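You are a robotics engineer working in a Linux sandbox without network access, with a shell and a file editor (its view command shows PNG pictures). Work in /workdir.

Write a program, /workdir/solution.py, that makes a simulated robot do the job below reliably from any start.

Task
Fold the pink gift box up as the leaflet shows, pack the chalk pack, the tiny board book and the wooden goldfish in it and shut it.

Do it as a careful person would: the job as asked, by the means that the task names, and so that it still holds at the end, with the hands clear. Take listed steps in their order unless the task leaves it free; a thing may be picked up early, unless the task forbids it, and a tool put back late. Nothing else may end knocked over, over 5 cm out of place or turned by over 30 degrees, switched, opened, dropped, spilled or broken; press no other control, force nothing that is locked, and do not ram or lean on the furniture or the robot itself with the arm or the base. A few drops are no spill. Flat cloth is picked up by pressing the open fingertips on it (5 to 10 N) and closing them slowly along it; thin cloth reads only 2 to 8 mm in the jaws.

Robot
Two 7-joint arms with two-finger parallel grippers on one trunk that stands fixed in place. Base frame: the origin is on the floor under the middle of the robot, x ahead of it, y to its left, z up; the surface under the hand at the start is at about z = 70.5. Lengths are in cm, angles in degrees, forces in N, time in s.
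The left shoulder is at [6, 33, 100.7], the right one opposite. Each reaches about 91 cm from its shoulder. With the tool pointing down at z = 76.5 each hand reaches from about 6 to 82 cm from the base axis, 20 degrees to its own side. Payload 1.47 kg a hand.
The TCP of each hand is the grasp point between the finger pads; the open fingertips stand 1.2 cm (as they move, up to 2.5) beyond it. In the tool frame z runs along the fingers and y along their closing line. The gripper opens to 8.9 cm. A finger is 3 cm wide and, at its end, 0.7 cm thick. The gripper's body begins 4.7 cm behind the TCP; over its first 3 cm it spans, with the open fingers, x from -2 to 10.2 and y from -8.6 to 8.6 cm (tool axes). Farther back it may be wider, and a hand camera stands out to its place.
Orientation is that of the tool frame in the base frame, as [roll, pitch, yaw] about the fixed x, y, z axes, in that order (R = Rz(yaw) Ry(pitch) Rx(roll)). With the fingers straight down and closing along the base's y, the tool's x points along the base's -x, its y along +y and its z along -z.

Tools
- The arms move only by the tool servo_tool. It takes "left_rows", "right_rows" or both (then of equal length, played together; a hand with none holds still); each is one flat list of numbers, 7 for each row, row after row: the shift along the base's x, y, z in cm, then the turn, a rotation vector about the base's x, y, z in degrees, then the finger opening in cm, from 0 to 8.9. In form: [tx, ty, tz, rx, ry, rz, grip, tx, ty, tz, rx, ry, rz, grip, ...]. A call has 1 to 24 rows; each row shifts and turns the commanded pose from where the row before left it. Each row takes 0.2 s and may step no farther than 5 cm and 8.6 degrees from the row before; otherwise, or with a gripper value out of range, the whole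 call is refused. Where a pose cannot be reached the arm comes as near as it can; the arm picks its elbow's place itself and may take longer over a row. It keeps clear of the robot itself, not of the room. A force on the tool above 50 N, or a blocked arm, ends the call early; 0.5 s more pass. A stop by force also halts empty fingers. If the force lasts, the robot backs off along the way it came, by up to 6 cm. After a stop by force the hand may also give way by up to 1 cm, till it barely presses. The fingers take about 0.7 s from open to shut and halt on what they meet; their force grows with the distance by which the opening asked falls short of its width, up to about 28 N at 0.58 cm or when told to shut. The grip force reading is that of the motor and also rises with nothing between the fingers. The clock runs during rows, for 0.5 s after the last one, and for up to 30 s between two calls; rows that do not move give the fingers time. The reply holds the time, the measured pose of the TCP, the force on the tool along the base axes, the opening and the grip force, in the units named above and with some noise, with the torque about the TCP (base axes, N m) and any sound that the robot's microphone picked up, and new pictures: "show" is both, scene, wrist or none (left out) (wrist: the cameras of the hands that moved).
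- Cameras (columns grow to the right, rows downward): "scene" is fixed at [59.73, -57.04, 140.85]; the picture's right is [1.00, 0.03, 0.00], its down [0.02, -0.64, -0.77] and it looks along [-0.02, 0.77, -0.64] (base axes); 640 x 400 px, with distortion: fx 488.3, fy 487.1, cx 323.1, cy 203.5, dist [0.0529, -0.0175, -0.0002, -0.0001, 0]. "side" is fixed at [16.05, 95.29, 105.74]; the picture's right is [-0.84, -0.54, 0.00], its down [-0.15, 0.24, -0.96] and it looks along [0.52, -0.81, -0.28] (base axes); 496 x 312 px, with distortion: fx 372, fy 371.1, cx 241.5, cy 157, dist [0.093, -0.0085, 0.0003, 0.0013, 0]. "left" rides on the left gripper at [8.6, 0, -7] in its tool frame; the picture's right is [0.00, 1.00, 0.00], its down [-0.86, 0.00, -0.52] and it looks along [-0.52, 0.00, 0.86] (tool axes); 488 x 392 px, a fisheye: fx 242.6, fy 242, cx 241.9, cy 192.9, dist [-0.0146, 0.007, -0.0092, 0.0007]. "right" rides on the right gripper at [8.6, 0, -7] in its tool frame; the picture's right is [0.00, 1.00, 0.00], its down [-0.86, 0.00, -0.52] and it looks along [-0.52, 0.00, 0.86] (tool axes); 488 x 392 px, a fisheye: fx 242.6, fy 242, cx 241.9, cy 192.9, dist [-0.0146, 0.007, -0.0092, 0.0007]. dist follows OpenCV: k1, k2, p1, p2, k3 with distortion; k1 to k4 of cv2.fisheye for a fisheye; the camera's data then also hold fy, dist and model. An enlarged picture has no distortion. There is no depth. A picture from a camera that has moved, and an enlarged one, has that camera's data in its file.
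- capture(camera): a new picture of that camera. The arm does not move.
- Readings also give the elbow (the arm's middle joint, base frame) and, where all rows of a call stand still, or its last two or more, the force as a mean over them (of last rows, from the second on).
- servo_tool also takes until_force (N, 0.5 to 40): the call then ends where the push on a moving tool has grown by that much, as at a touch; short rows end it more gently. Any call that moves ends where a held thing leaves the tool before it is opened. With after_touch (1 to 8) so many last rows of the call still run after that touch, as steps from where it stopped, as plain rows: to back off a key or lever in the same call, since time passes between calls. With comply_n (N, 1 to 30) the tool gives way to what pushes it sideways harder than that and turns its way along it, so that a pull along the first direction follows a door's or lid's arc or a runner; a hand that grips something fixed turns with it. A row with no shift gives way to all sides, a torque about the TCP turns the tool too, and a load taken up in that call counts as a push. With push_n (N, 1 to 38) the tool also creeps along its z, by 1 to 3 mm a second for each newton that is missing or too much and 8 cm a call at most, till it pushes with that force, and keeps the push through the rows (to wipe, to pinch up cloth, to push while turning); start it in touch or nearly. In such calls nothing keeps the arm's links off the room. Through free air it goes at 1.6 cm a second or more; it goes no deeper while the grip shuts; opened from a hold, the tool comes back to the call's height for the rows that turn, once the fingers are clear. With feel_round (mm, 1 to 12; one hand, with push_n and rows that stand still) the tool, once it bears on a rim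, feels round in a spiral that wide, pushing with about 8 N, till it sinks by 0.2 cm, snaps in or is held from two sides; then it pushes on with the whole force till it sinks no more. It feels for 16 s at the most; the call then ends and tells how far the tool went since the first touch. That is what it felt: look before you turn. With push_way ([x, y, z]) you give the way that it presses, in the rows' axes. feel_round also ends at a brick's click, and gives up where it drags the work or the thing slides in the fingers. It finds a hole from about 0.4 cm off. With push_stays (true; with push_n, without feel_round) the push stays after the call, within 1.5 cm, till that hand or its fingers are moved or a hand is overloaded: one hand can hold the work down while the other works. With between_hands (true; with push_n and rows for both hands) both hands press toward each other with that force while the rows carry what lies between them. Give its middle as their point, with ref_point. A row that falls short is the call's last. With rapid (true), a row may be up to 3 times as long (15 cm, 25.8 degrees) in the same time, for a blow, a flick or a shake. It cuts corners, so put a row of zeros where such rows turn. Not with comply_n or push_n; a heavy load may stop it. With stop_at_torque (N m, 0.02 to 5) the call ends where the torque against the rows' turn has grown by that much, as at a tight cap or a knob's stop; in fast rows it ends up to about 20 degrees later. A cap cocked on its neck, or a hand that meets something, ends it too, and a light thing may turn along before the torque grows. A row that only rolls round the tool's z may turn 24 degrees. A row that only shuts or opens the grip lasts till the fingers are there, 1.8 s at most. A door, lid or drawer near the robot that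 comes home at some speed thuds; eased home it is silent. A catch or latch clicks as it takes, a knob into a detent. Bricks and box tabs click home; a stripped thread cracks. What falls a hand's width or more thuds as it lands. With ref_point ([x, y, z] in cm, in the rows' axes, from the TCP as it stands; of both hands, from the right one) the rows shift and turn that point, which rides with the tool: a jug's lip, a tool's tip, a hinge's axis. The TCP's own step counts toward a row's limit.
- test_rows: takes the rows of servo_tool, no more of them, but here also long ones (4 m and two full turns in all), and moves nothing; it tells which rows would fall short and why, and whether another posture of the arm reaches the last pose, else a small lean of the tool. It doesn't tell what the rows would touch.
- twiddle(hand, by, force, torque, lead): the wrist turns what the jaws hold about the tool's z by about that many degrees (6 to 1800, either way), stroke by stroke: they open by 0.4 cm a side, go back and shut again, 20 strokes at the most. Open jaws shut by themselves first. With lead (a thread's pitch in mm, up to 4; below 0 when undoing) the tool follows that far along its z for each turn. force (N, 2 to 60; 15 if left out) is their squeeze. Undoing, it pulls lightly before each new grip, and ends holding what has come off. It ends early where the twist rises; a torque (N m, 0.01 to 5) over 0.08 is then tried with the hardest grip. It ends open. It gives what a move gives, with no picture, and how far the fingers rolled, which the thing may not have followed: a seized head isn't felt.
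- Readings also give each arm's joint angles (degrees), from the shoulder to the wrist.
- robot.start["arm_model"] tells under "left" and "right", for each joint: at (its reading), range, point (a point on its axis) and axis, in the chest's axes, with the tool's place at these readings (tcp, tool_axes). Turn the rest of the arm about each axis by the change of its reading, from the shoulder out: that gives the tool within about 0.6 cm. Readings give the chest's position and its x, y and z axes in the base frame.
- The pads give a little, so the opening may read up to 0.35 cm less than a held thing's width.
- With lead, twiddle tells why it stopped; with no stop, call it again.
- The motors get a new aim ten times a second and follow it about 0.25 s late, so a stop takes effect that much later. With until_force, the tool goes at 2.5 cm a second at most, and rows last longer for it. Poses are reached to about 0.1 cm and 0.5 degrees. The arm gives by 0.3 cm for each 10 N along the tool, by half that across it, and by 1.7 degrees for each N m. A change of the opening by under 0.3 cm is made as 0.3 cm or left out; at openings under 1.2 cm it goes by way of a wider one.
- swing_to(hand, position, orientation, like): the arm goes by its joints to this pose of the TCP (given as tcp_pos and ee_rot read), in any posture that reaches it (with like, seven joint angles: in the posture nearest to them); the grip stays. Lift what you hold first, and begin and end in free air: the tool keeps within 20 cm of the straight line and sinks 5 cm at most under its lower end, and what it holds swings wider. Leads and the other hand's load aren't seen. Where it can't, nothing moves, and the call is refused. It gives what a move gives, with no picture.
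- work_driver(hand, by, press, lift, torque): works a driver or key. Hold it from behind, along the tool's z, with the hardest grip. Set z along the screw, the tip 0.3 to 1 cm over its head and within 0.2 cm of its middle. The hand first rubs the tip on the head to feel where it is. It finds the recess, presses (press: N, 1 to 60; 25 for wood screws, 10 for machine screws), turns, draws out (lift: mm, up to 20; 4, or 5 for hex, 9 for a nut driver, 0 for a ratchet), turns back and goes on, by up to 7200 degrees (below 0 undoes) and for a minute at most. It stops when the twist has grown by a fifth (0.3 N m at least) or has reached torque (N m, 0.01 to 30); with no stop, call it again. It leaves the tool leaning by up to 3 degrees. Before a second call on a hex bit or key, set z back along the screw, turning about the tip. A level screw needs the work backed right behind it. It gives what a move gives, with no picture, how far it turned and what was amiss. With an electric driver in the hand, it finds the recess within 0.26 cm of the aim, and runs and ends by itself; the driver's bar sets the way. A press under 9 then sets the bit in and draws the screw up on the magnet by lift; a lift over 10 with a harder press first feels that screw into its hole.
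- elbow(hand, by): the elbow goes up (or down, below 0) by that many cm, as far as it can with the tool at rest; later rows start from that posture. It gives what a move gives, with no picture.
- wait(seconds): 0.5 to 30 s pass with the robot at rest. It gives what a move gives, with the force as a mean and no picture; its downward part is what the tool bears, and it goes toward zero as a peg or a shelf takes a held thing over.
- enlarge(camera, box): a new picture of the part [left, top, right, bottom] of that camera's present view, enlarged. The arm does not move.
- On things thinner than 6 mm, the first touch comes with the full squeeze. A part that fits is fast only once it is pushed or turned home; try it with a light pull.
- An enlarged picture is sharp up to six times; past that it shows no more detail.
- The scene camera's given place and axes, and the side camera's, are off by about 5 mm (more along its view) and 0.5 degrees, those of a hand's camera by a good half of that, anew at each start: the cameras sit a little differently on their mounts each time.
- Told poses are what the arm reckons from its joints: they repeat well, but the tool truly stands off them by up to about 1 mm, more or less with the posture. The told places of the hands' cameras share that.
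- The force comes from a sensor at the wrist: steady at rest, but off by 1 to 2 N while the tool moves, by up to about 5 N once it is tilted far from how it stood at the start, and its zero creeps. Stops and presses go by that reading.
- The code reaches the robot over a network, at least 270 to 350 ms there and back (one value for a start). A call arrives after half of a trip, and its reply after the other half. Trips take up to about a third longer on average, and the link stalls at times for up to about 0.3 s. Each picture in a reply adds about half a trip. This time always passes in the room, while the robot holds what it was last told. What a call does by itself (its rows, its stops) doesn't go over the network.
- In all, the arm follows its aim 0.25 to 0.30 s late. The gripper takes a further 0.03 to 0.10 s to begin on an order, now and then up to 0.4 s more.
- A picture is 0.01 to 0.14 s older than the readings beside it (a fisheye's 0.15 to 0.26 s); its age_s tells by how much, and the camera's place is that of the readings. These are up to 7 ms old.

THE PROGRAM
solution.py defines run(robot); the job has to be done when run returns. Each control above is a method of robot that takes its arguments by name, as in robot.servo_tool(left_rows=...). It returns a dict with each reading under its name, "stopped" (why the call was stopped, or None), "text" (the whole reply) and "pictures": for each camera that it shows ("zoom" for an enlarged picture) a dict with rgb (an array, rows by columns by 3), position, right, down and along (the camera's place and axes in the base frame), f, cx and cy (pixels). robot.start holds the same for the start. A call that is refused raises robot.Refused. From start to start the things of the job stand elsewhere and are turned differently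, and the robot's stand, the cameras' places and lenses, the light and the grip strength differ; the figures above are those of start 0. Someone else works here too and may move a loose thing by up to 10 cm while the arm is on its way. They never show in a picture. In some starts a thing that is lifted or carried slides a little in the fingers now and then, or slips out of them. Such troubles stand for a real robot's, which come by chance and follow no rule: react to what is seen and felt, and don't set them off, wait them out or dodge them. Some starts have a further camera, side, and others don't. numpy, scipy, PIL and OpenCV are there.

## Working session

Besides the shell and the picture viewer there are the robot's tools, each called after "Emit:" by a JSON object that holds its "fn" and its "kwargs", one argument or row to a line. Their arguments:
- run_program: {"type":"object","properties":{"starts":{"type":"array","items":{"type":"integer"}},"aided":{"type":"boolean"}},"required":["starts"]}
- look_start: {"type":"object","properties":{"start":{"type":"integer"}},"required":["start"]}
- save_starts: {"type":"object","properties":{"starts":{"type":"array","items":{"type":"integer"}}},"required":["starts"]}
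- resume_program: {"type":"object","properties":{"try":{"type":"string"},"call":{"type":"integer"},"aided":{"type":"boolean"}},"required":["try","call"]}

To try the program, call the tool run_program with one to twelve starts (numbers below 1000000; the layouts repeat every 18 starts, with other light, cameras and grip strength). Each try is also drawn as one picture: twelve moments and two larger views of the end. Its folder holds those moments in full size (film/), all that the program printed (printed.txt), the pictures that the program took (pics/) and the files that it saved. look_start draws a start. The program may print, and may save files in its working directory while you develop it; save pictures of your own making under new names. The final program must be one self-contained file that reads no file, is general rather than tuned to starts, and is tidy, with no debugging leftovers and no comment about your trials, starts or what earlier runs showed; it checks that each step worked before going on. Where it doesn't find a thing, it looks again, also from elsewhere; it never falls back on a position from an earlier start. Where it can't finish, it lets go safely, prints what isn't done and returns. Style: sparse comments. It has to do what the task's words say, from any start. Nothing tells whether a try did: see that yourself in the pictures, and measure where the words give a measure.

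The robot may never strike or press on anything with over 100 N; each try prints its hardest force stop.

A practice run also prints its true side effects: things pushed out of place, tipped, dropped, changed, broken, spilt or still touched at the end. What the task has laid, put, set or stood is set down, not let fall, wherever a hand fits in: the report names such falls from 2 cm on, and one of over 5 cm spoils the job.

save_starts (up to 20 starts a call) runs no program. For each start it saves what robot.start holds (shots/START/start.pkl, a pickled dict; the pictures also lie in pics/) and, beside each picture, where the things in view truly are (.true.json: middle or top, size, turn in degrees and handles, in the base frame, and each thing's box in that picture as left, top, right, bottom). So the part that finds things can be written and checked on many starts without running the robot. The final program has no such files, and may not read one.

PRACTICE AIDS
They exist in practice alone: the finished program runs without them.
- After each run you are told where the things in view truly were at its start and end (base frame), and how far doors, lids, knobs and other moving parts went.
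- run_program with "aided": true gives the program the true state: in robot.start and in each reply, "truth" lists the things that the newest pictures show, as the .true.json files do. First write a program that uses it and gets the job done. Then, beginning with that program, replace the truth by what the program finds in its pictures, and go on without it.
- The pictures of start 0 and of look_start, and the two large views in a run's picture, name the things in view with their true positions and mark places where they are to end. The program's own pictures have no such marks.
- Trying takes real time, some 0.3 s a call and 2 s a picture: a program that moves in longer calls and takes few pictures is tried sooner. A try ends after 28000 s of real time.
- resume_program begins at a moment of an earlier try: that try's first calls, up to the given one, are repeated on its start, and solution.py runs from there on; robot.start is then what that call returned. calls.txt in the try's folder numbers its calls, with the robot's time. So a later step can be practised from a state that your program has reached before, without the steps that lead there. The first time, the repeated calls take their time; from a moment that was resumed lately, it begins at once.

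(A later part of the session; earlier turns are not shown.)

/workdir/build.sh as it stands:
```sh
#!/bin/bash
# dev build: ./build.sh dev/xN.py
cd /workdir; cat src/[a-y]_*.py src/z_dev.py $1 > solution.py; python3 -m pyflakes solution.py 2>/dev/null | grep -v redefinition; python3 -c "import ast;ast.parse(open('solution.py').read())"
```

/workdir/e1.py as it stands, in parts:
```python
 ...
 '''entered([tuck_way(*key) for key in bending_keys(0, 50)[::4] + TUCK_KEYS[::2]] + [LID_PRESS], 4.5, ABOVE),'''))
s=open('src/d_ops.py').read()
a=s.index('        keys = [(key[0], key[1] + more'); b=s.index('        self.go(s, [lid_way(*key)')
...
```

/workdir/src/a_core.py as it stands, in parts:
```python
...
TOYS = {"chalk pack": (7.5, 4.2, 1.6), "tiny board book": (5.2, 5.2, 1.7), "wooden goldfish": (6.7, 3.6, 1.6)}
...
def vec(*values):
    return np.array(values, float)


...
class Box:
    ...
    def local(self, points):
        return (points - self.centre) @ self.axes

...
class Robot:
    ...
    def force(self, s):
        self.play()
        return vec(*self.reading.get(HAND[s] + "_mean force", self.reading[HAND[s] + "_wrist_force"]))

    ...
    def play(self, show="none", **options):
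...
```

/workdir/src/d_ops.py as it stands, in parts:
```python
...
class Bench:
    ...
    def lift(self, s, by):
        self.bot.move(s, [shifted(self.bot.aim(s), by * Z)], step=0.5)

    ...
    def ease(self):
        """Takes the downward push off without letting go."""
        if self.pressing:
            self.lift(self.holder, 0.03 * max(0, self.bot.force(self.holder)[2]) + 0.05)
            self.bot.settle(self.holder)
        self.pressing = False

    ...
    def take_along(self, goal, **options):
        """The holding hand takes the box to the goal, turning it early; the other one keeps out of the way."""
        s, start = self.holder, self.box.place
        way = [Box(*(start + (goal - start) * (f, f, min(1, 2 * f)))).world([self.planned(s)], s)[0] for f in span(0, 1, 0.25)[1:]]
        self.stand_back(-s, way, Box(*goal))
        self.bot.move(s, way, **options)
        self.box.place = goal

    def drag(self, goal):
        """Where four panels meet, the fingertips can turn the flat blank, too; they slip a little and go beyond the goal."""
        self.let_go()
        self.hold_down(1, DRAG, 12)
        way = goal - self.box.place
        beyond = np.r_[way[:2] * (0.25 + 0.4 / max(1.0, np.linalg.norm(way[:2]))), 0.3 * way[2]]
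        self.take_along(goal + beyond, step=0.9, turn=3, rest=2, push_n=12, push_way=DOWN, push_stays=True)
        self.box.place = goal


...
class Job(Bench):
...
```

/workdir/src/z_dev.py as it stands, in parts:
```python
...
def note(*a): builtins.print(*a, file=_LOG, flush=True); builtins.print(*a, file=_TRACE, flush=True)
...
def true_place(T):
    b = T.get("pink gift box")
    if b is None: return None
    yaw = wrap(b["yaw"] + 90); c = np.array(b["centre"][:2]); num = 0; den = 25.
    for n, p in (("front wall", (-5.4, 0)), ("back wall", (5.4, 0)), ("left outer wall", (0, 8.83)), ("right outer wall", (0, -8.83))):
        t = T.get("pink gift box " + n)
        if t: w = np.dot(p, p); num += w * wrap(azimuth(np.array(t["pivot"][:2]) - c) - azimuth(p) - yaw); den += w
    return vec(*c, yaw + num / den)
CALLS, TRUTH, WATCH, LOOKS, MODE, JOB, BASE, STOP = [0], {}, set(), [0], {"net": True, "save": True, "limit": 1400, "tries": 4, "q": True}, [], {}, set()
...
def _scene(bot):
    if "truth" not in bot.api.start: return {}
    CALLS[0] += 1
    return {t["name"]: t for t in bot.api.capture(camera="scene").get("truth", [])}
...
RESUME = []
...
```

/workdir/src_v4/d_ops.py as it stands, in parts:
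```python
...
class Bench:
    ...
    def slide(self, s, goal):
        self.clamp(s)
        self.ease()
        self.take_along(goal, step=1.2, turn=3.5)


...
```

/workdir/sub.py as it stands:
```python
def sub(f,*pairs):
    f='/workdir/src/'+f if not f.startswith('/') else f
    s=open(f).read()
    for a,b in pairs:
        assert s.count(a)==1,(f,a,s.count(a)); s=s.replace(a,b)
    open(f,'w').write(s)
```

```bash
cd /workdir && ls runs | tail -5 && cat runs/076_start127/log.txt | head -40 && grep -n "" runs/076_start127/trace.txt | head -30 | cut -c1-220; grep -n -A14 "shut the lid 0" runs/074_start127/trace.txt | cut -c1-220
```

```text
074_start134
074_start142
074_start149
075_start127
076_start127
# shut the lid 0 n 385 t 1082.9
  plan FOR_SHUTTING 1 [ 49.75  20.   -12.  ] lack [0.] [0.] 0.6s
 look 1 n 389 [ 49.3  20.  -10.9] d [-0.5  0.   1.1] flap=53(50) ro=86(90) rw=89(85) err [ 0.08 -0.29 -0.62]  0.3s
 look 2 n 393 [ 49.3  20.  -10.8] d [-0.   0.   0.1]  err [ 0.06 -0.16 -0.39]  0.5s
 look 3 n 396 [ 49.2  20.  -11.4] d [-0.  -0.1 -0.6]  err [ 0.15 -0.22 -0.99]  0.3s
1/1 L1 F50 B90 W94/85 front(on 4.90 off 1.45) back(on -4.31 off 2.22) tip(1.36 19.61) w5.08 [ 4.94  1.56 20.63] F[-0.2 -0.6  0.2] [6.76 0.02 4.23] F[ 0.5 -0.7  0.9] d [-0.2  0.2  1. ] 4.54 -5.20 0.13
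3/37 L8 F51 B90 W94/85 front(on 3.67 off 0.95) back(on -2.37 off 2.69) tip(-0.60 18.79) w5.08 [ 3.61  1.01 18.95] F[-0.4 -0.8  0. ] [6.76 0.02 4.23] F[ 0.4 -0.7  0.9] d [-0.2  0.2  1. ] 4.54 -5.20 0.13
6/37 L15 F59 B90 W94/85 front(on 3.37 off 0.82) back(on -1.25 off 2.42) tip(-2.29 17.39) w5.12 [ 2.1   1.01 17.8 ] F[-0.5 -0.7  1.6] [6.76 0.02 4.23] F[ 0.3 -0.6  1. ] d [-0.2  0.2  1. ] 4.54 -5.20 0.13
9/37 L19 F72 B90 W94/85 front(on 3.09 off 0.65) back(on -0.08 off 1.68) tip(-3.29 15.55) w4.80 [ 1.    1.02 16.39] F[-0.4 -0.7  1.4] [6.76 0.02 4.24] F[ 0.3 -0.8  1. ] d [-0.2  0.2  1. ] 4.54 -5.20 0.13
12/37 L23 F83 B90 W94/85 front(on 2.96 off 0.50) back(on 0.84 off 1.17) tip(-3.74 13.99) w4.56 [ 0.4   1.09 15.21] F[-1.2 -0.6  2.7] [6.76 0.02 4.24] F[ 0.4 -0.8  0.9] d [-0.1  0.3  0.7] 4.42 -5.22 0.11
15/37 L25 F93 B91 W94/85 front(on 2.81 off 0.40) back(on 1.40 off 0.77) tip(-3.66 12.87) w4.16 [ 0.16  1.07 14.45] F[-2.1 -0.1  3.7] [6.77 0.02 4.24] F[ 0.7 -0.6  0.9] d [-0.1  0.3  0.5] 4.54 -5.20 0.13
18/37 L27 F102 B91 W94/85 front(on 2.90 off 0.29) back(on 1.98 off 0.40) tip(-3.48 11.85) w3.92 [-0.01  1.05 13.62] F[-2.1 -0.4  4. ] [6.77 0.01 4.24] F[ 1.  -0.7  0.9] d [-0.   0.3  0.1] 4.53 -5.22 0.12
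21/37 L32 F111 B91 W94/85 front(on 2.90 off 0.17) back(on 2.87 off 0.34) tip(-3.32 10.52) w3.92 [-0.24  1.07 12.53] F[-2.2 -0.1  4.1] [6.76 0.02 4.24] F[ 0.7 -0.7  0.9] d [-0.   0.3  0.1] 4.53 -5.22 0.12
24/37 L36 F117 B91 W94/86 front(on 3.68 off 0.10) back(on 4.11 off -0.04) tip(-3.22 9.49) w4.36 [-0.61  1.07 10.97] F[-1.7 -0.5  5. ] [6.74 0.03 4.24] F[ 0.4 -0.7  1. ] d [-0.   0.3 -0. ] 4.53 -5.22 0.12
27/37 L41 F119 B91 W94/87 front(on 4.10 off 0.05) back(on 5.17 off -0.08) tip(-3.36 8.62) w5.00 [-0.7   1.01  9.76] F[-0.1 -0.6  4.9] [6.77 0.01 4.24] F[ 0.7 -0.9  1. ] d [-0.   0.3 -0.3] 4.56 -5.21 0.14
30/37 L48 F121 B91 W94/88 front(on 4.12 off 0.08) back(on 5.76 off -0.10) tip(-3.47 7.50) w5.32 [-0.87  1.05  8.77] F[ 0.1 -0.7  3.9] [6.76 0.02 4.24] F[ 0.3 -0.8  0.9] d [-0.   0.3 -0. ] 4.53 -5.22 0.12
33/37 L56 F121 B91 W94/88 front(on 4.05 off 0.10) back(on 5.72 off -0.09) tip(-3.62 6.29) w5.32 [-1.23  1.01  7.95] F[-2.2 -0.8  4.1] [6.74 0.03 4.24] F[ 0.3 -0.6  1.1] d [-0.   0.3 -0. ] 4.53 -5.22 0.12
36/37 L64 F121 B91 W94/88 front(on 3.95 off 0.07) back(on 5.75 off -0.06) tip(-3.60 5.06) w5.32 [-1.42  1.04  7.1 ] F[-1.  -1.1  3.6] [6.78 0.01 4.25] F[ 1.2 -0.6  1.2] d [-0.   0.3 -0.2] 4.53 -5.21 0.12
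37/37 L67 F121 B91 W94/88 front(on 3.99 off 0.07) back(on 5.80 off -0.12) tip(-3.54 4.63) w5.32 [-1.46  1.03  6.72] F[-1.8 -1.3  4.4] [6.77 0.01 4.25] F[ 0.9 -0.9  1.4] d [-0.   0.3 -0.1] 4.55 -5.21 0.14
3/16 L67 F119 B91 W94/88 front(on 3.64 off 0.06) back(on 5.80 off -0.08) tip(-3.67 4.66) w5.36 [-1.5   1.05  6.94] F[-1.  -0.8  5. ] [6.77 0.01 4.24] F[ 1.1 -0.7  0.9] d [-0.   0.3 -0.3] 4.56 -5.21 0.14
6/16 L68 F118 B91 W94/88 front(on 2.97 off 0.09) back(on 5.78 off -0.08) tip(-3.74 4.46) w5.36 [-1.62  1.05  7.12] F[-2.   0.5  6.2] [6.76 0.02 4.24] F[ 0.7 -0.9  0.9] d [-0.   0.3 -0.2] 4.53 -5.21 0.12
9/16 L68 F104 B91 W94/88 front(on 2.92 off 0.49) back(on 5.95 off -0.07) tip(-5.01 4.34) w6.60 [-2.14  1.02  7.1 ] F[-0.3 -0.4  4.4] [6.75 0.03 4.24] F[ 0.3 -0.9  1. ] d [-0.   0.4 -0. ] 4.43 -5.33 0.02
12/16 L72 F103 B91 W94/88 front(on 2.27 off 1.14) back(on 6.02 off -0.05) tip(-5.01 3.69) w7.24 [-2.6   1.03  6.97] F[ 0.3 -0.6  3.9] [6.76 0.02 4.24] F[ 0.3 -0.6  0.9] d [-0.1  0.4 -0.2] 4.44 -5.31 0.12
15/16 L77 F100 B91 W94/89 front(on 1.32 off 1.49) back(on 6.00 off -0.06) tip(-5.00 2.80) w7.56 [-2.88  1.03  6.8 ] F[ 0.2 -0.5  3.6] [6.76 0.02 4.24] F[ 0.4 -0.7  1. ] d [-0.1  0.4  0.1] 4.43 -5.31 0.12
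16/16 L78 F100 B91 W94/89 front(on 1.10 off 1.47) back(on 6.06 off -0.06) tip(-5.00 2.63) w7.60 [-2.87  1.03  6.78] F[ 0.2 -0.9  4.2] [6.76 0.02 4.24] F[ 0.4 -0.7  1. ] d [-0.1  0.4  0.1] 4.43 -5.31 0.12
 look 4 n 440 [ 49.1  20.2 -11.6] d [-0.2  0.2 -0.2] flap=98(100) lid=80(78) rw=89(89) err [-0.04 -0.23 -0.14]  0.6s
 look 5 n 450 [ 48.9  20.2 -11.6] d [-0.1  0.  -0. ] flap=99(99) lid=81(79) err [-0.07 -0.2  -0.51]  2.0s
exit
END n 450 t 1188.4
1:# shut the lid 0 n 385 t 1082.9
2:  plan FOR_SHUTTING 1 [ 49.75  20.   -12.  ] lack [0.] [0.] 0.6s
3:     386 t1085 shut/bring/ease:1135 R3 [-0.83 -8.64  4.42] F[1 0 4] w0.96   
4:     387 t1087 shut/bring/take_along/stand_back/go_to_look:1017 L3 [-1.93  8.01 27.79] F[-1 -1  0] w8.88 R0 [-0.89 -8.67  4.42] F[-1 -1  5] w0.96   
5:     388 t1090 shut/bring/look/views:1000 L12 [-5.15  8.9  27.78] F[-1 -1  0] w8.88 R12 [-1.1  -8.44  4.41] F[-1  1  5] w0.96   
6: look 1 n 389 [ 49.3  20.  -10.9] d [-0.5  0.   1.1] flap=53(50) ro=86(90) rw=89(85) err [ 0.08 -0.29 -0.62]  0.3s
7:     390 t1095 shut/tuck/back_up/let_go/leave:992 R11 [ -6.76 -19.16  11.7 ] F[ 1 -1  1] w3.96   
8:     391 t1098 shut/tuck/back_up/look/go_to_look:1017 R11 [ -4.44 -11.46  27.21] F[ 0 -1  1] w8.88   
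9:     392 t1100 shut/tuck/back_up/look/views:1000 L2 [-4.49  9.09 27.78] F[-1 -1  0] w8.88 R2 [ -4.47 -11.46  27.22] F[ 0 -1  1] w8.88   
10: look 2 n 393 [ 49.3  20.  -10.8] d [-0.   0.   0.1]  err [ 0.06 -0.16 -0.39]  0.5s
11:     394 t1107 shut/tuck/back_up/now_holding/look/views:1000 L24 [-4.46  9.07 27.78] F[-1 -1  0] w8.88 R24 [ 8.72 -0.03  4.31] F[ 0 -1  1] w0.00   
12:     395 t1109 shut/tuck/back_up/now_holding/look/views:1000 L3 [-4.47  9.06 27.78] F[ 0 -1  0] w8.88 R3 [ 6.75 -0.12  4.21] F[ 0 -1  1] w0.00   
13: look 3 n 396 [ 49.2  20.  -11.4] d [-0.  -0.1 -0.6]  err [ 0.15 -0.22 -0.99]  0.3s
14:     397 t1113 shut/tuck:1456 L9 [ 4.94  1.56 20.63] F[ 0 -1  0] w5.08 R0 [6.76 0.02 4.23] F[ 0 -1  1] w0.00   
15:1/1 L1 F50 B90 W94/85 front(on 4.90 off 1.45) back(on -4.31 off 2.22) tip(1.36 19.61) w5.08 [ 4.94  1.56 20.63] F[-0.2 -0.6  0.2] [6.76 0.02 4.23] F[ 0.5 -0.7  0.9] d [-0.2  0.2  1. ] 4.54 -5.20 0.13
16:     399 t1116 shut/tuck:1457 L7 [ 3.61  1.01 18.95] F[ 0 -1  0] w5.08 R0 [6.76 0.02 4.23] F[ 0 -1  1] w0.00   
17:3/37 L8 F51 B90 W94/85 front(on 3.67 off 0.95) back(on -2.37 off 2.69) tip(-0.60 18.79) w5.08 [ 3.61  1.01 18.95] F[-0.4 -0.8  0. ] [6.76 0.02 4.23] F[ 0.4 -0.7  0.9] d [-0.2  0.2  1. ] 4.54 -5.20 0.13
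18:     401 t1118 shut/tuck:1457 L6 [ 2.1   1.01 17.8 ] F[ 0 -1  2] w5.12 R0 [6.76 0.02 4.23] F[ 0 -1  1] w0.00   
19:6/37 L15 F59 B90 W94/85 front(on 3.37 off 0.82) back(on -1.25 off 2.42) tip(-2.29 17.39) w5.12 [ 2.1   1.01 17.8 ] F[-0.5 -0.7  1.6] [6.76 0.02 4.23] F[ 0.3 -0.6  1. ] d [-0.2  0.2  1. ] 4.54 -5.20 0.13
20:     403 t1121 shut/tuck:1457 L6 [ 1.    1.02 16.39] F[ 0 -1  1] w4.80 R0 [6.76 0.02 4.24] F[ 0 -1  1] w0.00   
21:9/37 L19 F72 B90 W94/85 front(on 3.09 off 0.65) back(on -0.08 off 1.68) tip(-3.29 15.55) w4.80 [ 1.    1.02 16.39] F[-0.4 -0.7  1.4] [6.76 0.02 4.24] F[ 0.3 -0.8  1. ] d [-0.2  0.2  1. ] 4.54 -5.20 0.13
22:     405 t1123 shut/tuck:1457 L3 [ 0.4   1.09 15.21] F[-1 -1  3] w4.56 R0 [6.76 0.02 4.24] F[ 0 -1  1] w0.00   
23:12/37 L23 F83 B90 W94/85 front(on 2.96 off 0.50) back(on 0.84 off 1.17) tip(-3.74 13.99) w4.56 [ 0.4   1.09 15.21] F[-1.2 -0.6  2.7] [6.76 0.02 4.24] F[ 0.4 -0.8  0.9] d [-0.1  0.3  0.7] 4.42 -5.22 0.11
24:     407 t1125 shut/tuck:1457 L3 [ 0.16  1.07 14.45] F[-2  0  4] w4.16 R0 [6.77 0.02 4.24] F[ 1 -1  1] w0.00   
25:15/37 L25 F93 B91 W94/85 front(on 2.81 off 0.40) back(on 1.40 off 0.77) tip(-3.66 12.87) w4.16 [ 0.16  1.07 14.45] F[-2.1 -0.1  3.7] [6.77 0.02 4.24] F[ 0.7 -0.6  0.9] d [-0.1  0.3  0.5] 4.54 -5.20 0.13
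26:     409 t1127 shut/tuck:1457 L3 [-0.01  1.05 13.62] F[-2  0  4] w3.92 R0 [6.77 0.01 4.24] F[ 1 -1  1] w0.00   
27:18/37 L27 F102 B91 W94/85 front(on 2.90 off 0.29) back(on 1.98 off 0.40) tip(-3.48 11.85) w3.92 [-0.01  1.05 13.62] F[-2.1 -0.4  4. ] [6.77 0.01 4.24] F[ 1.  -0.7  0.9] d [-0.   0.3  0.1] 4.53 -5.22 0.12
28:     411 t1129 shut/tuck:1457 L3 [-0.24  1.07 12.53] F[-2  0  4] w3.92 R0 [6.76 0.02 4.24] F[ 1 -1  1] w0.00   
29:21/37 L32 F111 B91 W94/85 front(on 2.90 off 0.17) back(on 2.87 off 0.34) tip(-3.32 10.52) w3.92 [-0.24  1.07 12.53] F[-2.2 -0.1  4.1] [6.76 0.02 4.24] F[ 0.7 -0.7  0.9] d [-0.   0.3  0.1] 4.53 -5.22 0.12
30:     413 t1132 shut/tuck:1457 L6 [-0.61  1.07 10.97] F[-2  0  5] w4.36 R0 [6.74 0.03 4.24] F[ 0 -1  1] w0.00   
442:# shut the lid 0 n 385 t 1083.0
443-  plan FOR_SHUTTING 1 [ 49.75  20.   -12.  ] lack [0.] [0.] 0.5s
444-     386 t1086 shut/bring/ease:1133 R3 [-0.83 -8.4   4.42] F[1 0 5] w0.96 q[75,40,-23,109,-82,23,130]   
445-     387 t1088 shut/bring/take_along/stand_back/go_to_look:1015 L3 [-1.91  8.04 27.77] F[-1 -1  0] w8.88 q[-2,-17,-2,132,19,62,95] R0 [-0.89 -8.39  4.4 ] F[ 0 -1  5] w0.96   
446-     388 t1090 shut/bring/look/views:998 L8 [-5.14  8.89 27.81] F[ 0 -1  0] w8.88 q[-2,-17,-2,132,19,62,95] R8 [-1.04 -8.26  4.37] F[0 1 5] w0.96 q[76,40,-18,107,-64,38,128]   
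447- look 49 n 389 [ 49.5  20.2 -11. ] d [-0.3  0.2  1. ]  err [ 0.19 -0.21 -0.72]  0.2s
448-     390 t1096 shut/tuck/back_up/let_go/leave:990 R11 [ -6.77 -19.03  11.62] F[ 1 -1  1] w3.96 q[81,12,-17,134,-69,44,131]   
449-     391 t1100 shut/tuck/back_up/look/go_to_look:1015 R11 [ -4.4  -11.56  27.18] F[ 0 -1  0] w8.88 q[70,6,-25,111,18,48,106]   
450-     392 t1101 shut/tuck/back_up/look/views:998 L2 [-4.68  8.84 27.81] F[ 0 -1  0] w8.88 q[-2,-17,-2,132,19,62,95] R2 [ -4.43 -11.55  27.17] F[ 0 -1  1] w8.88 q[70,6,-25,111,18,48,106]   
451- look 50 n 393 [ 49.3  20.2 -11. ] d [-0.1  0.   0.1] lw=96(92) rbe=84 err [ 0.05 -0.08  0.17]  0.5s
452-     394 t1108 shut/tuck/back_up/now_holding/look/views:998 L24 [-4.52  8.83 27.81] F[-1 -1  0] w8.88 q[-2,-17,-2,132,19,62,95] R24 [8.73 0.02 4.36] F[0 0 1] w0.00 q[33,72,-10,53,76,75,-26]   
453-     395 t1110 shut/tuck/back_up/now_holding/look/views:998 L3 [-4.54  8.84 27.81] F[ 0 -1  0] w8.88 q[-2,-17,-2,132,19,62,95] R3 [6.73 0.02 4.28] F[ 0 -1  1] w0.00 q[34,68,-9,61,76,72,-29]   
454- look 51 n 396 [ 49.4  20.2 -11.6] d [ 0.  -0.1 -0.6] rbe=84(90) err [ 0.18 -0.25 -0.61]  0.2s
455-     397 t1116 shut/tuck/leave:990 L24 [ 4.03  1.15 16.54] F[-1 -1  4] w7.08 q[6,11,1,118,24,56,70] R0 [6.68 0.14 4.28] F[ 0 -1  1] w0.00   
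456-     398 t1122 shut/tuck/leave:990 L24 [-0.11  0.99 11.24] F[-1  0  4] w5.00 q[12,10,1,127,8,47,86] R0 [6.68 0.15 4.28] F[ 0 -1  1] w0.00   
```

```bash
cd /workdir && cat t90.py; python3 t90.py runs/074_start127 | tail -22
```

```text
import pickle,sys,glob,numpy as np
exec(open('solution.py').read().split('_run = run')[0].replace('open("log.txt", "w"), open("trace.txt", "w")','sys.stdout, sys.stdout').replace('import builtins','import sys,builtins'))
for d in sys.argv[1:]:
    for f in sorted(glob.glob(d+'/look*.pkl')):
        L=pickle.load(open(f,'rb')); T=L['truth']; tp=true_place(T)
        if tp is None: continue
        B=Box(*tp); out=[]
        for k in TOYS:
            if k in T:
                p=B.local(vec(*T[k]['centre']))
                if abs(p[1])<9: out.append('%s u%.2f v%.2f z%.2f y%.0f'%(k[-4:],*p,wrap(2*(T[k]['yaw']-tp[2]))/2))
        if out: builtins.print(d[-3:],f[-7:-4],L['who'][:22],out,(L['result'][0]-tp).round(2))
127 038 look_inside:1626 ['pack u1.00 v4.70 z1.10 y0', 'book u0.70 v-2.70 z1.10 y0'] [ 0.2  -0.27  0.18]
127 039 pack/stow:1566 ['pack u1.00 v4.70 z1.10 y0', 'book u0.60 v-4.60 z1.10 y0'] [ 0.18 -0.27  0.23]
127 040 look_inside:1626 ['pack u1.00 v4.70 z1.10 y0', 'book u0.60 v-4.60 z1.10 y0', 'fish u1.20 v0.30 z1.10 y6'] [ 0.2  -0.26  0.22]
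127 041 look:1073 ['pack u1.00 v4.70 z1.10 y0', 'book u0.60 v-4.60 z1.10 y0', 'fish u1.20 v0.30 z1.10 y6'] [ 0.16 -0.09 -0.64]
127 042 fold_wing/clamp/now_ho ['pack u0.94 v4.61 z1.10 y1', 'book u0.67 v-4.69 z1.10 y1', 'fish u1.20 v0.22 z1.10 y7'] [ 0.07 -0.17  0.04]
127 043 look:1073 ['pack u0.98 v4.60 z1.10 y1', 'book u0.62 v-4.70 z1.10 y0', 'fish u1.10 v0.21 z1.10 y6'] [ 0.1  -0.1  -0.61]
127 044 fold_wing/bring/clamp/ ['pack u0.94 v4.61 z1.10 y1', 'book u0.67 v-4.69 z1.20 y1', 'fish u1.10 v0.32 z1.10 y6'] [ 0.17 -0.12 -0.68]
127 045 fold_wing/bring/look:1 ['pack u0.93 v4.73 z1.10 y1', 'book u0.59 v-4.59 z1.20 y1', 'fish u1.14 v0.27 z1.10 y7'] [ 0.24 -0.09 -0.26]
127 046 look:1073 ['pack u0.86 v4.63 z1.10 y1', 'book u0.56 v-4.60 z1.10 y0', 'fish u1.04 v0.28 z1.10 y6'] [ 0.   -0.07 -0.88]
127 047 bend_flap/steady/clamp ['pack u0.90 v4.63 z1.10 y1', 'book u0.61 v-4.59 z1.20 y1', 'fish u1.14 v0.28 z1.10 y6'] [ 0.15 -0.18 -1.31]
127 048 look:1073 ['pack u0.87 v4.74 z1.10 y1', 'book u0.56 v-4.58 z1.10 y0', 'fish u1.03 v0.30 z1.10 y6'] [ 0.16 -0.17 -1.  ]
127 049 shut/bring/look:1073 ['pack u0.87 v4.73 z1.10 y1', 'book u0.53 v-4.58 z1.20 y0', 'fish u1.06 v0.30 z1.10 y6'] [ 0.19 -0.21 -0.72]
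127 050 shut/tuck/back_up/look ['pack u0.80 v4.74 z1.10 y1', 'book u0.59 v-4.57 z1.10 y1', 'fish u1.06 v0.31 z1.10 y7'] [ 0.05 -0.08  0.17]
127 051 shut/tuck/back_up/now_ ['pack u0.83 v4.64 z1.10 y1', 'book u0.60 v-4.67 z1.10 y1', 'fish u1.06 v0.31 z1.10 y7'] [ 0.18 -0.25 -0.61]
127 052 shut/look:1073 ['pack u0.92 v4.66 z1.10 y1', 'book u0.66 v-4.96 z1.10 y0', 'fish u1.18 v0.23 z1.10 y6'] [-0.13 -0.13 -1.14]
127 053 look:1073 ['pack u0.92 v4.66 z1.10 y1', 'book u0.66 v-4.96 z1.10 y0', 'fish u1.18 v0.23 z1.10 y6'] [-0.13 -0.11 -1.12]
127 054 shut/tuck/back_up/look ['pack u0.92 v4.66 z1.10 y1', 'book u0.67 v-4.96 z1.10 y0', 'fish u1.18 v0.23 z1.10 y6'] [-0.14 -0.11 -0.08]
127 055 shut/tuck/back_up/now_ ['pack u1.03 v4.59 z1.10 y1', 'book u0.70 v-5.06 z1.10 y0', 'fish u1.29 v0.15 z1.10 y6'] [-0.08 -0.18 -0.83]
127 056 shut/look:1073 ['pack u1.15 v4.55 z1.10 y1', 'book u0.95 v-5.22 z1.10 y1', 'fish u1.41 v0.11 z1.10 y6'] [-0.09 -0.22 -0.14]
127 057 look:1073 ['pack u1.13 v4.65 z1.10 y1', 'book u0.92 v-5.12 z1.10 y1', 'fish u1.41 v0.10 z1.10 y6'] [-0.11 -0.17 -0.07]
127 058 look:1073 ['pack u1.23 v4.67 z1.10 y1', 'book u1.04 v-5.20 z1.10 y1', 'fish u1.51 v0.13 z1.10 y6'] [-0.05 -0.21 -0.26]
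127 059 look:1073 ['pack u1.13 v4.65 z1.10 y0', 'book u0.92 v-5.12 z1.10 y1', 'fish u1.41 v0.11 z1.10 y6'] [-0.09 -0.17 -0.4 ]
```

```bash
cd /workdir && cat > dev/x31.py <<'E'
MODE["net"]=False; MODE["limit"]=1500; MODE["q"]=False; MODE["tries"]=1
def toys(self, tag):
    self.bot.play(); T=_scene(self.bot); tp=true_place(T)
    note(tag, tp.round(1), "z", T["pink gift box"]["centre"][2], [ "%.2f %.2f"%tuple(Box(*tp).local(vec(*T[k]["centre"]))[:2]) for k in TOYS if k in T], self.bot.force(self.holder).round(1))
def shut(self, attempt):
    toys(self,"resume"); self.ease(); toys(self,"eased")
    home=self.box.place.copy(); far=home+vec(-1,4,-20)
    for name,o,up in (("fast",dict(step=1.2,turn=3.5),0),("slow",dict(step=.7,turn=1.8),0),("fastup",dict(step=1.2,turn=3.5),.3)):
        if up: self.lift(self.holder,up); toys(self,"up")
        for goal in (far,home):
            self.take_along(goal,rest=2,**o); toys(self,name)
        if up: self.lift(self.holder,-up); toys(self,"down")
    raise SystemExit
Job.shut=shut
_run2=run
def run(robot):
    RESUME.extend(["074_start127", 385, "shut the lid"])
    _run2(robot)
E
./build.sh dev/x31.py
```

```text
(no output)
```

Emit:
{"fn": "resume_program", "kwargs": {
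  "try": "074_start127",
  "call": 385,
  "aided": true
}}

```text
start 127: the program ran to its end; ended at 1122 s after 25 calls; force stops 0; side effects: gift box right side is still touched; gift box right inner is still touched; picture: runs/077_start127/film.png
truly, at the start (base frame, cm): pink gift box middle [54.9, 15.7, 70.6], turned -45.0 degrees; chalk pack middle [53.3, -26.1, 71.9], turned 83.0 degrees; pink gift box inside top [55.2, 16.0, 70.8], turned -45.0 degrees; tiny board book middle [58.3, -15.6, 71.9], turned 100.0 degrees; wooden goldfish middle [62.1, -26.9, 71.9], turned 96.0 degrees; wooden play tray middle [58.1, -20.1, 71.2], turned 88.0 degrees; pink gift box left outer wall middle [46.5, 23.9, 70.6], turned to -0.0 degrees (shut 90.0, open 0.0); pink gift box left wall top middle [44.2, 26.2, 70.6], turned to 0.0 degrees (shut 90.0, open 0.0); pink gift box left front ear middle [41.4, 17.5, 70.6], turned to -0.0 degrees (shut 90.0, open 0.0); pink gift box left back ear middle [52.9, 29.1, 70.6], turned to 0.0 degrees (shut 90.0, open 0.0); pink gift box front wall middle [49.1, 9.8, 70.6], turned to 0.0 degrees (shut 90.0, open 0.0); pink gift box left inner wall middle [42.0, 28.5, 70.6], turned to 0.0 degrees (shut 90.0, open 0.0); pink gift box back wall middle [60.7, 21.6, 70.6], turned to -0.0 degrees (shut 90.0, open 0.0); pink gift box left lid wing middle [59.5, 34.3, 70.6], turned to 0.0 degrees (shut 90.0, open 0.0); pink gift box lid middle [66.4, 27.4, 70.6], turned to -0.0 degrees (shut 90.0, open 0.0); pink gift box right outer wall middle [63.3, 7.4, 70.6], turned to -0.0 degrees (shut 90.0, open 0.0)
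truly, at the end (base frame, cm): pink gift box middle [48.9, 21.8, 70.7], turned -85.0 degrees; chalk pack middle [49.4, 25.8, 71.6], turned 6.0 degrees; pink gift box inside top [49.3, 21.9, 70.8], turned -85.0 degrees; tiny board book middle [49.9, 16.6, 71.7], turned -172.0 degrees; wooden goldfish middle [49.5, 21.6, 71.6], turned -169.0 degrees; pink gift box right wall top middle [49.7, 13.4, 76.4], turned to 90.9 degrees (shut 90.0, open 0.0); pink gift box right front ear middle [46.7, 13.1, 73.4], turned to 89.5 degrees (shut 90.0, open 0.0); pink gift box right inner wall middle [49.6, 13.7, 73.6], turned to 89.6 degrees (shut 90.0, open 0.0); pink gift box right outer wall middle [49.7, 13.0, 73.6], turned to 90.0 degrees (shut 90.0, open 0.0); pink gift box right back ear middle [52.7, 13.6, 73.4], turned to 89.5 degrees (shut 90.0, open 0.0); pink gift box right lid wing middle [52.9, 14.3, 81.7], turned to 84.5 degrees (shut 90.0, open 0.0); pink gift box front wall middle [43.5, 21.3, 73.5], turned to 90.0 degrees (shut 90.0, open 0.0); pink gift box back wall middle [54.3, 22.3, 73.6], turned to 89.6 degrees (shut 90.0, open 0.0); pink gift box lid middle [54.2, 22.3, 81.7], turned to 1.0 degrees (shut 90.0, open 0.0); pink gift box tuck flap middle [52.2, 22.1, 88.5], turned to 49.7 degrees (shut 90.0, open 0.0); pink gift box left inner wall middle [48.1, 29.9, 73.6], turned to 89.6 degrees (shut 90.0, open 0.0)
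truly, parts that move: pink gift box left outer wall turns from 90 (shut) to 0 (open) degrees: -0 at the start, -0 to 90.4 on the way, 89.5 at the end; pink gift box left wall top turns from 90 (shut) to 0 (open) degrees: 0 at the start, 0 to 91.1 on the way, 89.8 at the end; pink gift box left front ear turns from 90 (shut) to 0 (open) degrees: -0 at the start, -7.5 to 89.9 on the way, 89.5 at the end; pink gift box left back ear turns from 90 (shut) to 0 (open) degrees: 0 at the start, -0.9 to 131.6 on the way, 89.5 at the end; pink gift box front wall turns from 90 (shut) to 0 (open) degrees: 0 at the start, 0 to 138.4 on the way, 90 at the end; pink gift box left inner wall turns from 90 (shut) to 0 (open) degrees: 0 at the start, 0 to 111.4 on the way, 89.6 at the end; pink gift box back wall turns from 90 (shut) to 0 (open) degrees: -0 at the start, -0 to 140.6 on the way, 89.6 at the end; pink gift box left lid wing turns from 90 (shut) to 0 (open) degrees: 0 at the start, 0 to 166.5 on the way, 93.8 at the end
```

```bash
cd /workdir; cat runs/077*/log.txt
```

```text
# shut the lid 0 n 385 t 1082.9
resume [48.9 21.9  5.7] z 70.7 ['0.95 4.53', '0.49 -5.17', '0.72 0.13'] [-1.3 -1.4  8.9]
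eased [48.9 21.8  5.9] z 70.6 ['0.97 4.52', '0.47 -5.18', '0.73 0.23'] [ 0.8 -0.1  4.6]
fast [ 47.9  25.6 -14.7] z 70.6 ['0.85 4.26', '0.45 -5.26', '0.61 0.06'] [ 0.4 -3.   5.8]
fast [48.7 21.9  5.9] z 70.7 ['0.94 4.23', '0.46 -5.27', '0.60 -0.06'] [-0.4 -0.1  5.7]
slow [ 47.9  25.8 -14.5] z 70.7 ['0.86 3.84', '0.55 -5.33', '0.58 -0.26'] [ 0.6 -2.8  5.2]
slow [48.6 22.   5.9] z 70.7 ['0.90 3.83', '0.55 -5.38', '0.68 -0.27'] [-0.4 -0.   5.5]
up [48.7 21.8  5.9] z 70.7 ['0.90 3.83', '0.45 -5.37', '0.57 -0.36'] [ 0.1 -1.2  0.8]
fastup [ 47.7  25.8 -14.1] z 70.7 ['0.87 3.93', '0.52 -5.33', '0.58 -0.27'] [ 0.3 -1.8  0.9]
fastup [48.8 21.8  5.7] z 70.7 ['0.89 3.93', '0.48 -5.27', '0.58 -0.26'] [-0.1 -1.   0.8]
down [48.9 21.8  5.4] z 70.7 ['0.87 3.94', '0.51 -5.27', '0.58 -0.26'] [-1.1 -2.5  4.5]
exit
END n 410 t 1121.3
```

```bash
cd /workdir && cat > e2.py <<'E'
from sub import sub
sub('d_ops.py',
("""                self.ease()
                self.take_along(goal, step=0.7, turn=1.8)
""","""                self.slide(goal)
"""),
("""    def drag(self, goal):
""","""    def slide(self, goal):
        \"\"\"A finished tray is borne a little: under a load it judders, and the toys in it creep.\"\"\"
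        borne = 0.3 * (len(self.seated) == 2)
        self.ease()
        self.lift(self.holder, borne)
        self.take_along(goal, step=1.2, turn=3.5)
        self.lift(self.holder, -borne)

    def drag(self, goal):
"""))
E
python3 e2.py; ./build.sh dev/n1.py; cat dry.py | head -60; timeout 500 python3 dry.py 9 11 2>&1 | tail -30
```

```text
# dry run without physics: python3 dry.py [layouts]
import sys,pickle,json,os,glob
os.makedirs('/tmp/dry%d'%os.getpid(),exist_ok=True)
code=''.join(open(f).read() for f in sorted(glob.glob('/workdir/src/*.py')))
chk=open('/workdir/chk.py').read().split('\n',2)[2]
EDGES=[40.5,40.5,35,45,35,50,45,40.5,40.5,40.5,45,45,40.5,40.5,40.5,40.5,35,45]
def stack():
    f=sys._getframe(1); names=[]
    while f: names.append(f.f_code.co_name); f=f.f_back
    return names
def one(n):
    G={}; os.chdir('/tmp/dry%d'%os.getpid()); exec(compile(code,'sol','exec'),G); exec(chk,G); np=G['np']; globals().update({k:G[k] for k in 'vec rot Rotation HAND tips_of TABLE Box TOYS PANELS'.split()})
    st=pickle.load(open(f'/workdir/shots/{n}/start.pkl','rb')); T={}; st.pop('truth',None)
    for c in ('scene','left','right'):
        for t in json.load(open(f'/workdir/shots/{n}/pics/000_{c}.true.json'))['things']: T[t['name']]=t
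    JOB=G['JOB']; worst={}; G['MODE']['save']=False; TAG={}
    mv=G['Robot'].move
    def move(self,s,way,*a,**k):
        names=stack(); j=JOB[0]; ang=None
        if j.box is not None: ang=dict(j.box.angles)|(j.before if 'enter' in names else {})
        tag=('/'.join([x for x in names if (x in G['Job'].__dict__ or x in G['Bench'].__dict__) and x not in('go','do','work','fold_side')][::-1]),ang,'glide' in names or 'leave' in names or 'enter' in names)
        opts={x:k.pop(x) for x in list(k) if x not in('step','turn','rest','together')}
        if opts or self.queue[-s] and not k.get('together'): self.play()
        n0=len(self.queue[s]); mv(self,s,way,*a,**k)
        for p in self.queue[s][n0:]: TAG.setdefault(tuple(p[0].round(2)),tag)
        return bool(opts) and self.play(**opts)
    G['Robot'].move=move
    class Fake:
        Refused=KeyError; start=st
        def __init__(s):
            s.p={h:(vec(*st[h+'_tcp_pos']),Rotation.from_euler('xyz',st[h+'_ee_rot'],degrees=True).as_matrix(),8.9) for h in HAND.values()}; s.t=0; s.arms={h:G['Arm'](st,h) for h in HAND.values()}
        def reply(s,stopped=None,text='',show=None):
            r={'t':round(s.t),'stopped':stopped,'text':text}; names=stack(); j=JOB[0]
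            if show: r['pictures']={h:dict(st['pictures'][h]) for h in HAND.values()}; s.t+=2
            for h,(p,R,g) in s.p.items():
                if g==0 and 'pinch' in names: f=sys._getframe(1)
                while g==0 and 'pinch' in names:
                    if f.f_code.co_name=='pinch': g=f.f_locals['pose'][2]
                    f=f.f_back
                if g==0 and j.holder and HAND[j.holder]==h and j.held_at.opening: g=j.held_at.pose[2]
                if 'take' in names and g<5 and abs(tips_of((p,R,g))[2]-72)<1: g+=.5
                r.update({h+'_tcp_pos':p,h+'_ee_rot':Rotation.from_matrix(R).as_euler('xyz',degrees=True),h+'_grip_width':g,h+'_wrist_force':[0,0,3],h+'_elbow':[0,0,200],h+'_joint angles':s.arms[h].solve([(p,R)])[0][0] if show or 'go_to_look' in names or 'straighten' in names else np.zeros(7)})
            return r
        def servo_tool(s,left_rows=None,right_rows=None,until_force=None,show=None,**k):
            assert not(left_rows and right_rows) or len(left_rows)==len(right_rows)
            names=stack(); stop=None; PP={}
            for h,given in (('left',left_rows),('right',right_rows)):
                if not given: continue
                rows=np.reshape(given,(-1,7)); assert len(rows)<=24
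                assert np.linalg.norm(rows[:,:3],axis=1).max()<=5 and np.linalg.norm(rows[:,3:6],axis=1).max()<=8.6 and 0<=rows[:,6].min() and rows[:,6].max()<=8.9,rows
                if until_force==2.5: rows=rows[:int(len(rows)*.48)]; stop='touch'
                P=PP[h]=[]
                for r in rows:
                    p,R,g=s.p[h]; s.p[h]=(p+r[:3],rot(r[3:6])@R,r[6]); P.append(s.p[h])
            dt=np.full(len(rows),.2)
            if until_force: dt=np.maximum(dt,np.linalg.norm(rows[:,:3],axis=1)/2.5)
            s.t+=dt.sum()+.9
            j=JOB[0]; B=j.box
            for h,P in PP.items():
                m=s.arms[h].solve(P)[1]; o='left' if h=='right' else 'right'; tree=None
== 9 [ 57.  28. -25.] edge 40.5
plan FOR_FRONT -1 [47. 26. 12.] lack [0.] [0.] 0.7s
  plan FOR_BACK 1 [47. 30. 12.] lack [0.] [0.] 0.6s
  plan FOR_EARS -1 [48. 30.  0.] lack [0.] [0.] 0.5s
  plan FOR_EARS 1 [48. 28.  6.] lack [0.] [0.] 0.5s
  plan FOR_SIDE 1 [52. 28.  6.] lack [0.] [0.] 0.4s
  plan FOR_SIDE -1 [52. 36.  6.] lack [0.] [0.] 0.5s
  plan FOR_PACKING -1 [50. 22.  6.] lack [0.] [0.] 0.7s
  plan FOR_SHUTTING 1 [ 49.  22. -12.] lack [0.] [0.] 0.7s
END n 312 t 1069

== 11 [60. 20. -2.] edge 45
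plan FOR_FRONT -1 [52.5 22.   0. ] lack [0.] [0.] 0.5s
  plan FOR_BACK 1 [49.5 24.  -6. ] lack [0.] [0.] 0.7s
  plan FOR_SQUARING 1 [51.5 24.   0. ] lack [0.] [0.] 0.3s
  plan FOR_EARS -1 [52.5 26.  -6. ] lack [0.] [0.] 0.5s
  plan FOR_EARS 1 [52.5 26.  12. ] lack [0.] [0.] 0.4s
  plan FOR_SIDE 1 [52.5 26.   6. ] lack [0.] [0.] 0.5s
  plan FOR_SIDE -1 [52.5 32.   6. ] lack [0.] [0.] 0.5s
  plan FOR_PACKING -1 [52.5 20.   6. ] lack [0.] [0.] 0.6s
  plan FOR_SHUTTING 1 [ 54.5  22.  -24. ] lack [0.] [0.] 1.2s
END n 310 t 1071
```

```bash
cd /workdir && nproc; time timeout 550 python3 dry.py 0 1 2 3 4 5 6 7 8 10 12 13 14 15 16 17 2>&1 | grep -v "lack \[0.\] \[0.\]" | cut -c1-200
```

```text
2
== 0 [57. 29. 20.] edge 40.5
END n 319 t 1097

== 1 [55. 16. 45.] edge 40.5
END n 304 t 1056

== 2 [50. 26.  5.] edge 35
END n 311 t 1066

== 3 [62. 22. -5.] edge 45
END n 310 t 1072

== 4 [55. 25. 15.] edge 35
END n 306 t 1054

== 5 [63. 33.  9.] edge 50
  plan FOR_EARS -1 [ 57.5  32.  -18. ] lack [0.8] [0.] 1.5s
  plan FOR_EARS 1 [55.5 32.  24. ] lack [1.4] [0.] 3.3s
  plan FOR_PACKING -1 [57.5 20.  18. ] lack [0.] [0.5] 2.0s
  plan FOR_SHUTTING 1 [ 57.5  30.  -36. ] lack [1.7] [0.] 5.4s
END n 325 t 1121

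== 6 [ 58.  26. -22.] edge 45
END n 308 t 1067

== 7 [ 60.  22. -38.] edge 40.5
END n 300 t 1037

== 8 [ 57.  32. -16.] edge 40.5
END n 317 t 1096

== 10 [62. 17. 18.] edge 45
END n 301 t 1046

== 12 [60. 20. 11.] edge 40.5
END n 305 t 1048

== 13 [ 56.  25. -36.] edge 40.5
END n 312 t 1071

== 14 [58. 35.  2.] edge 40.5
END n 317 t 1095

== 15 [55. 17. 22.] edge 40.5
END n 295 t 1025

== 16 [46. 30. 10.] edge 35
END n 299 t 1036

== 17 [ 61.  19. -11.] edge 45
END n 311 t 1060

real	3m41.509s
user	3m31.863s
sys	0m7.711s
```

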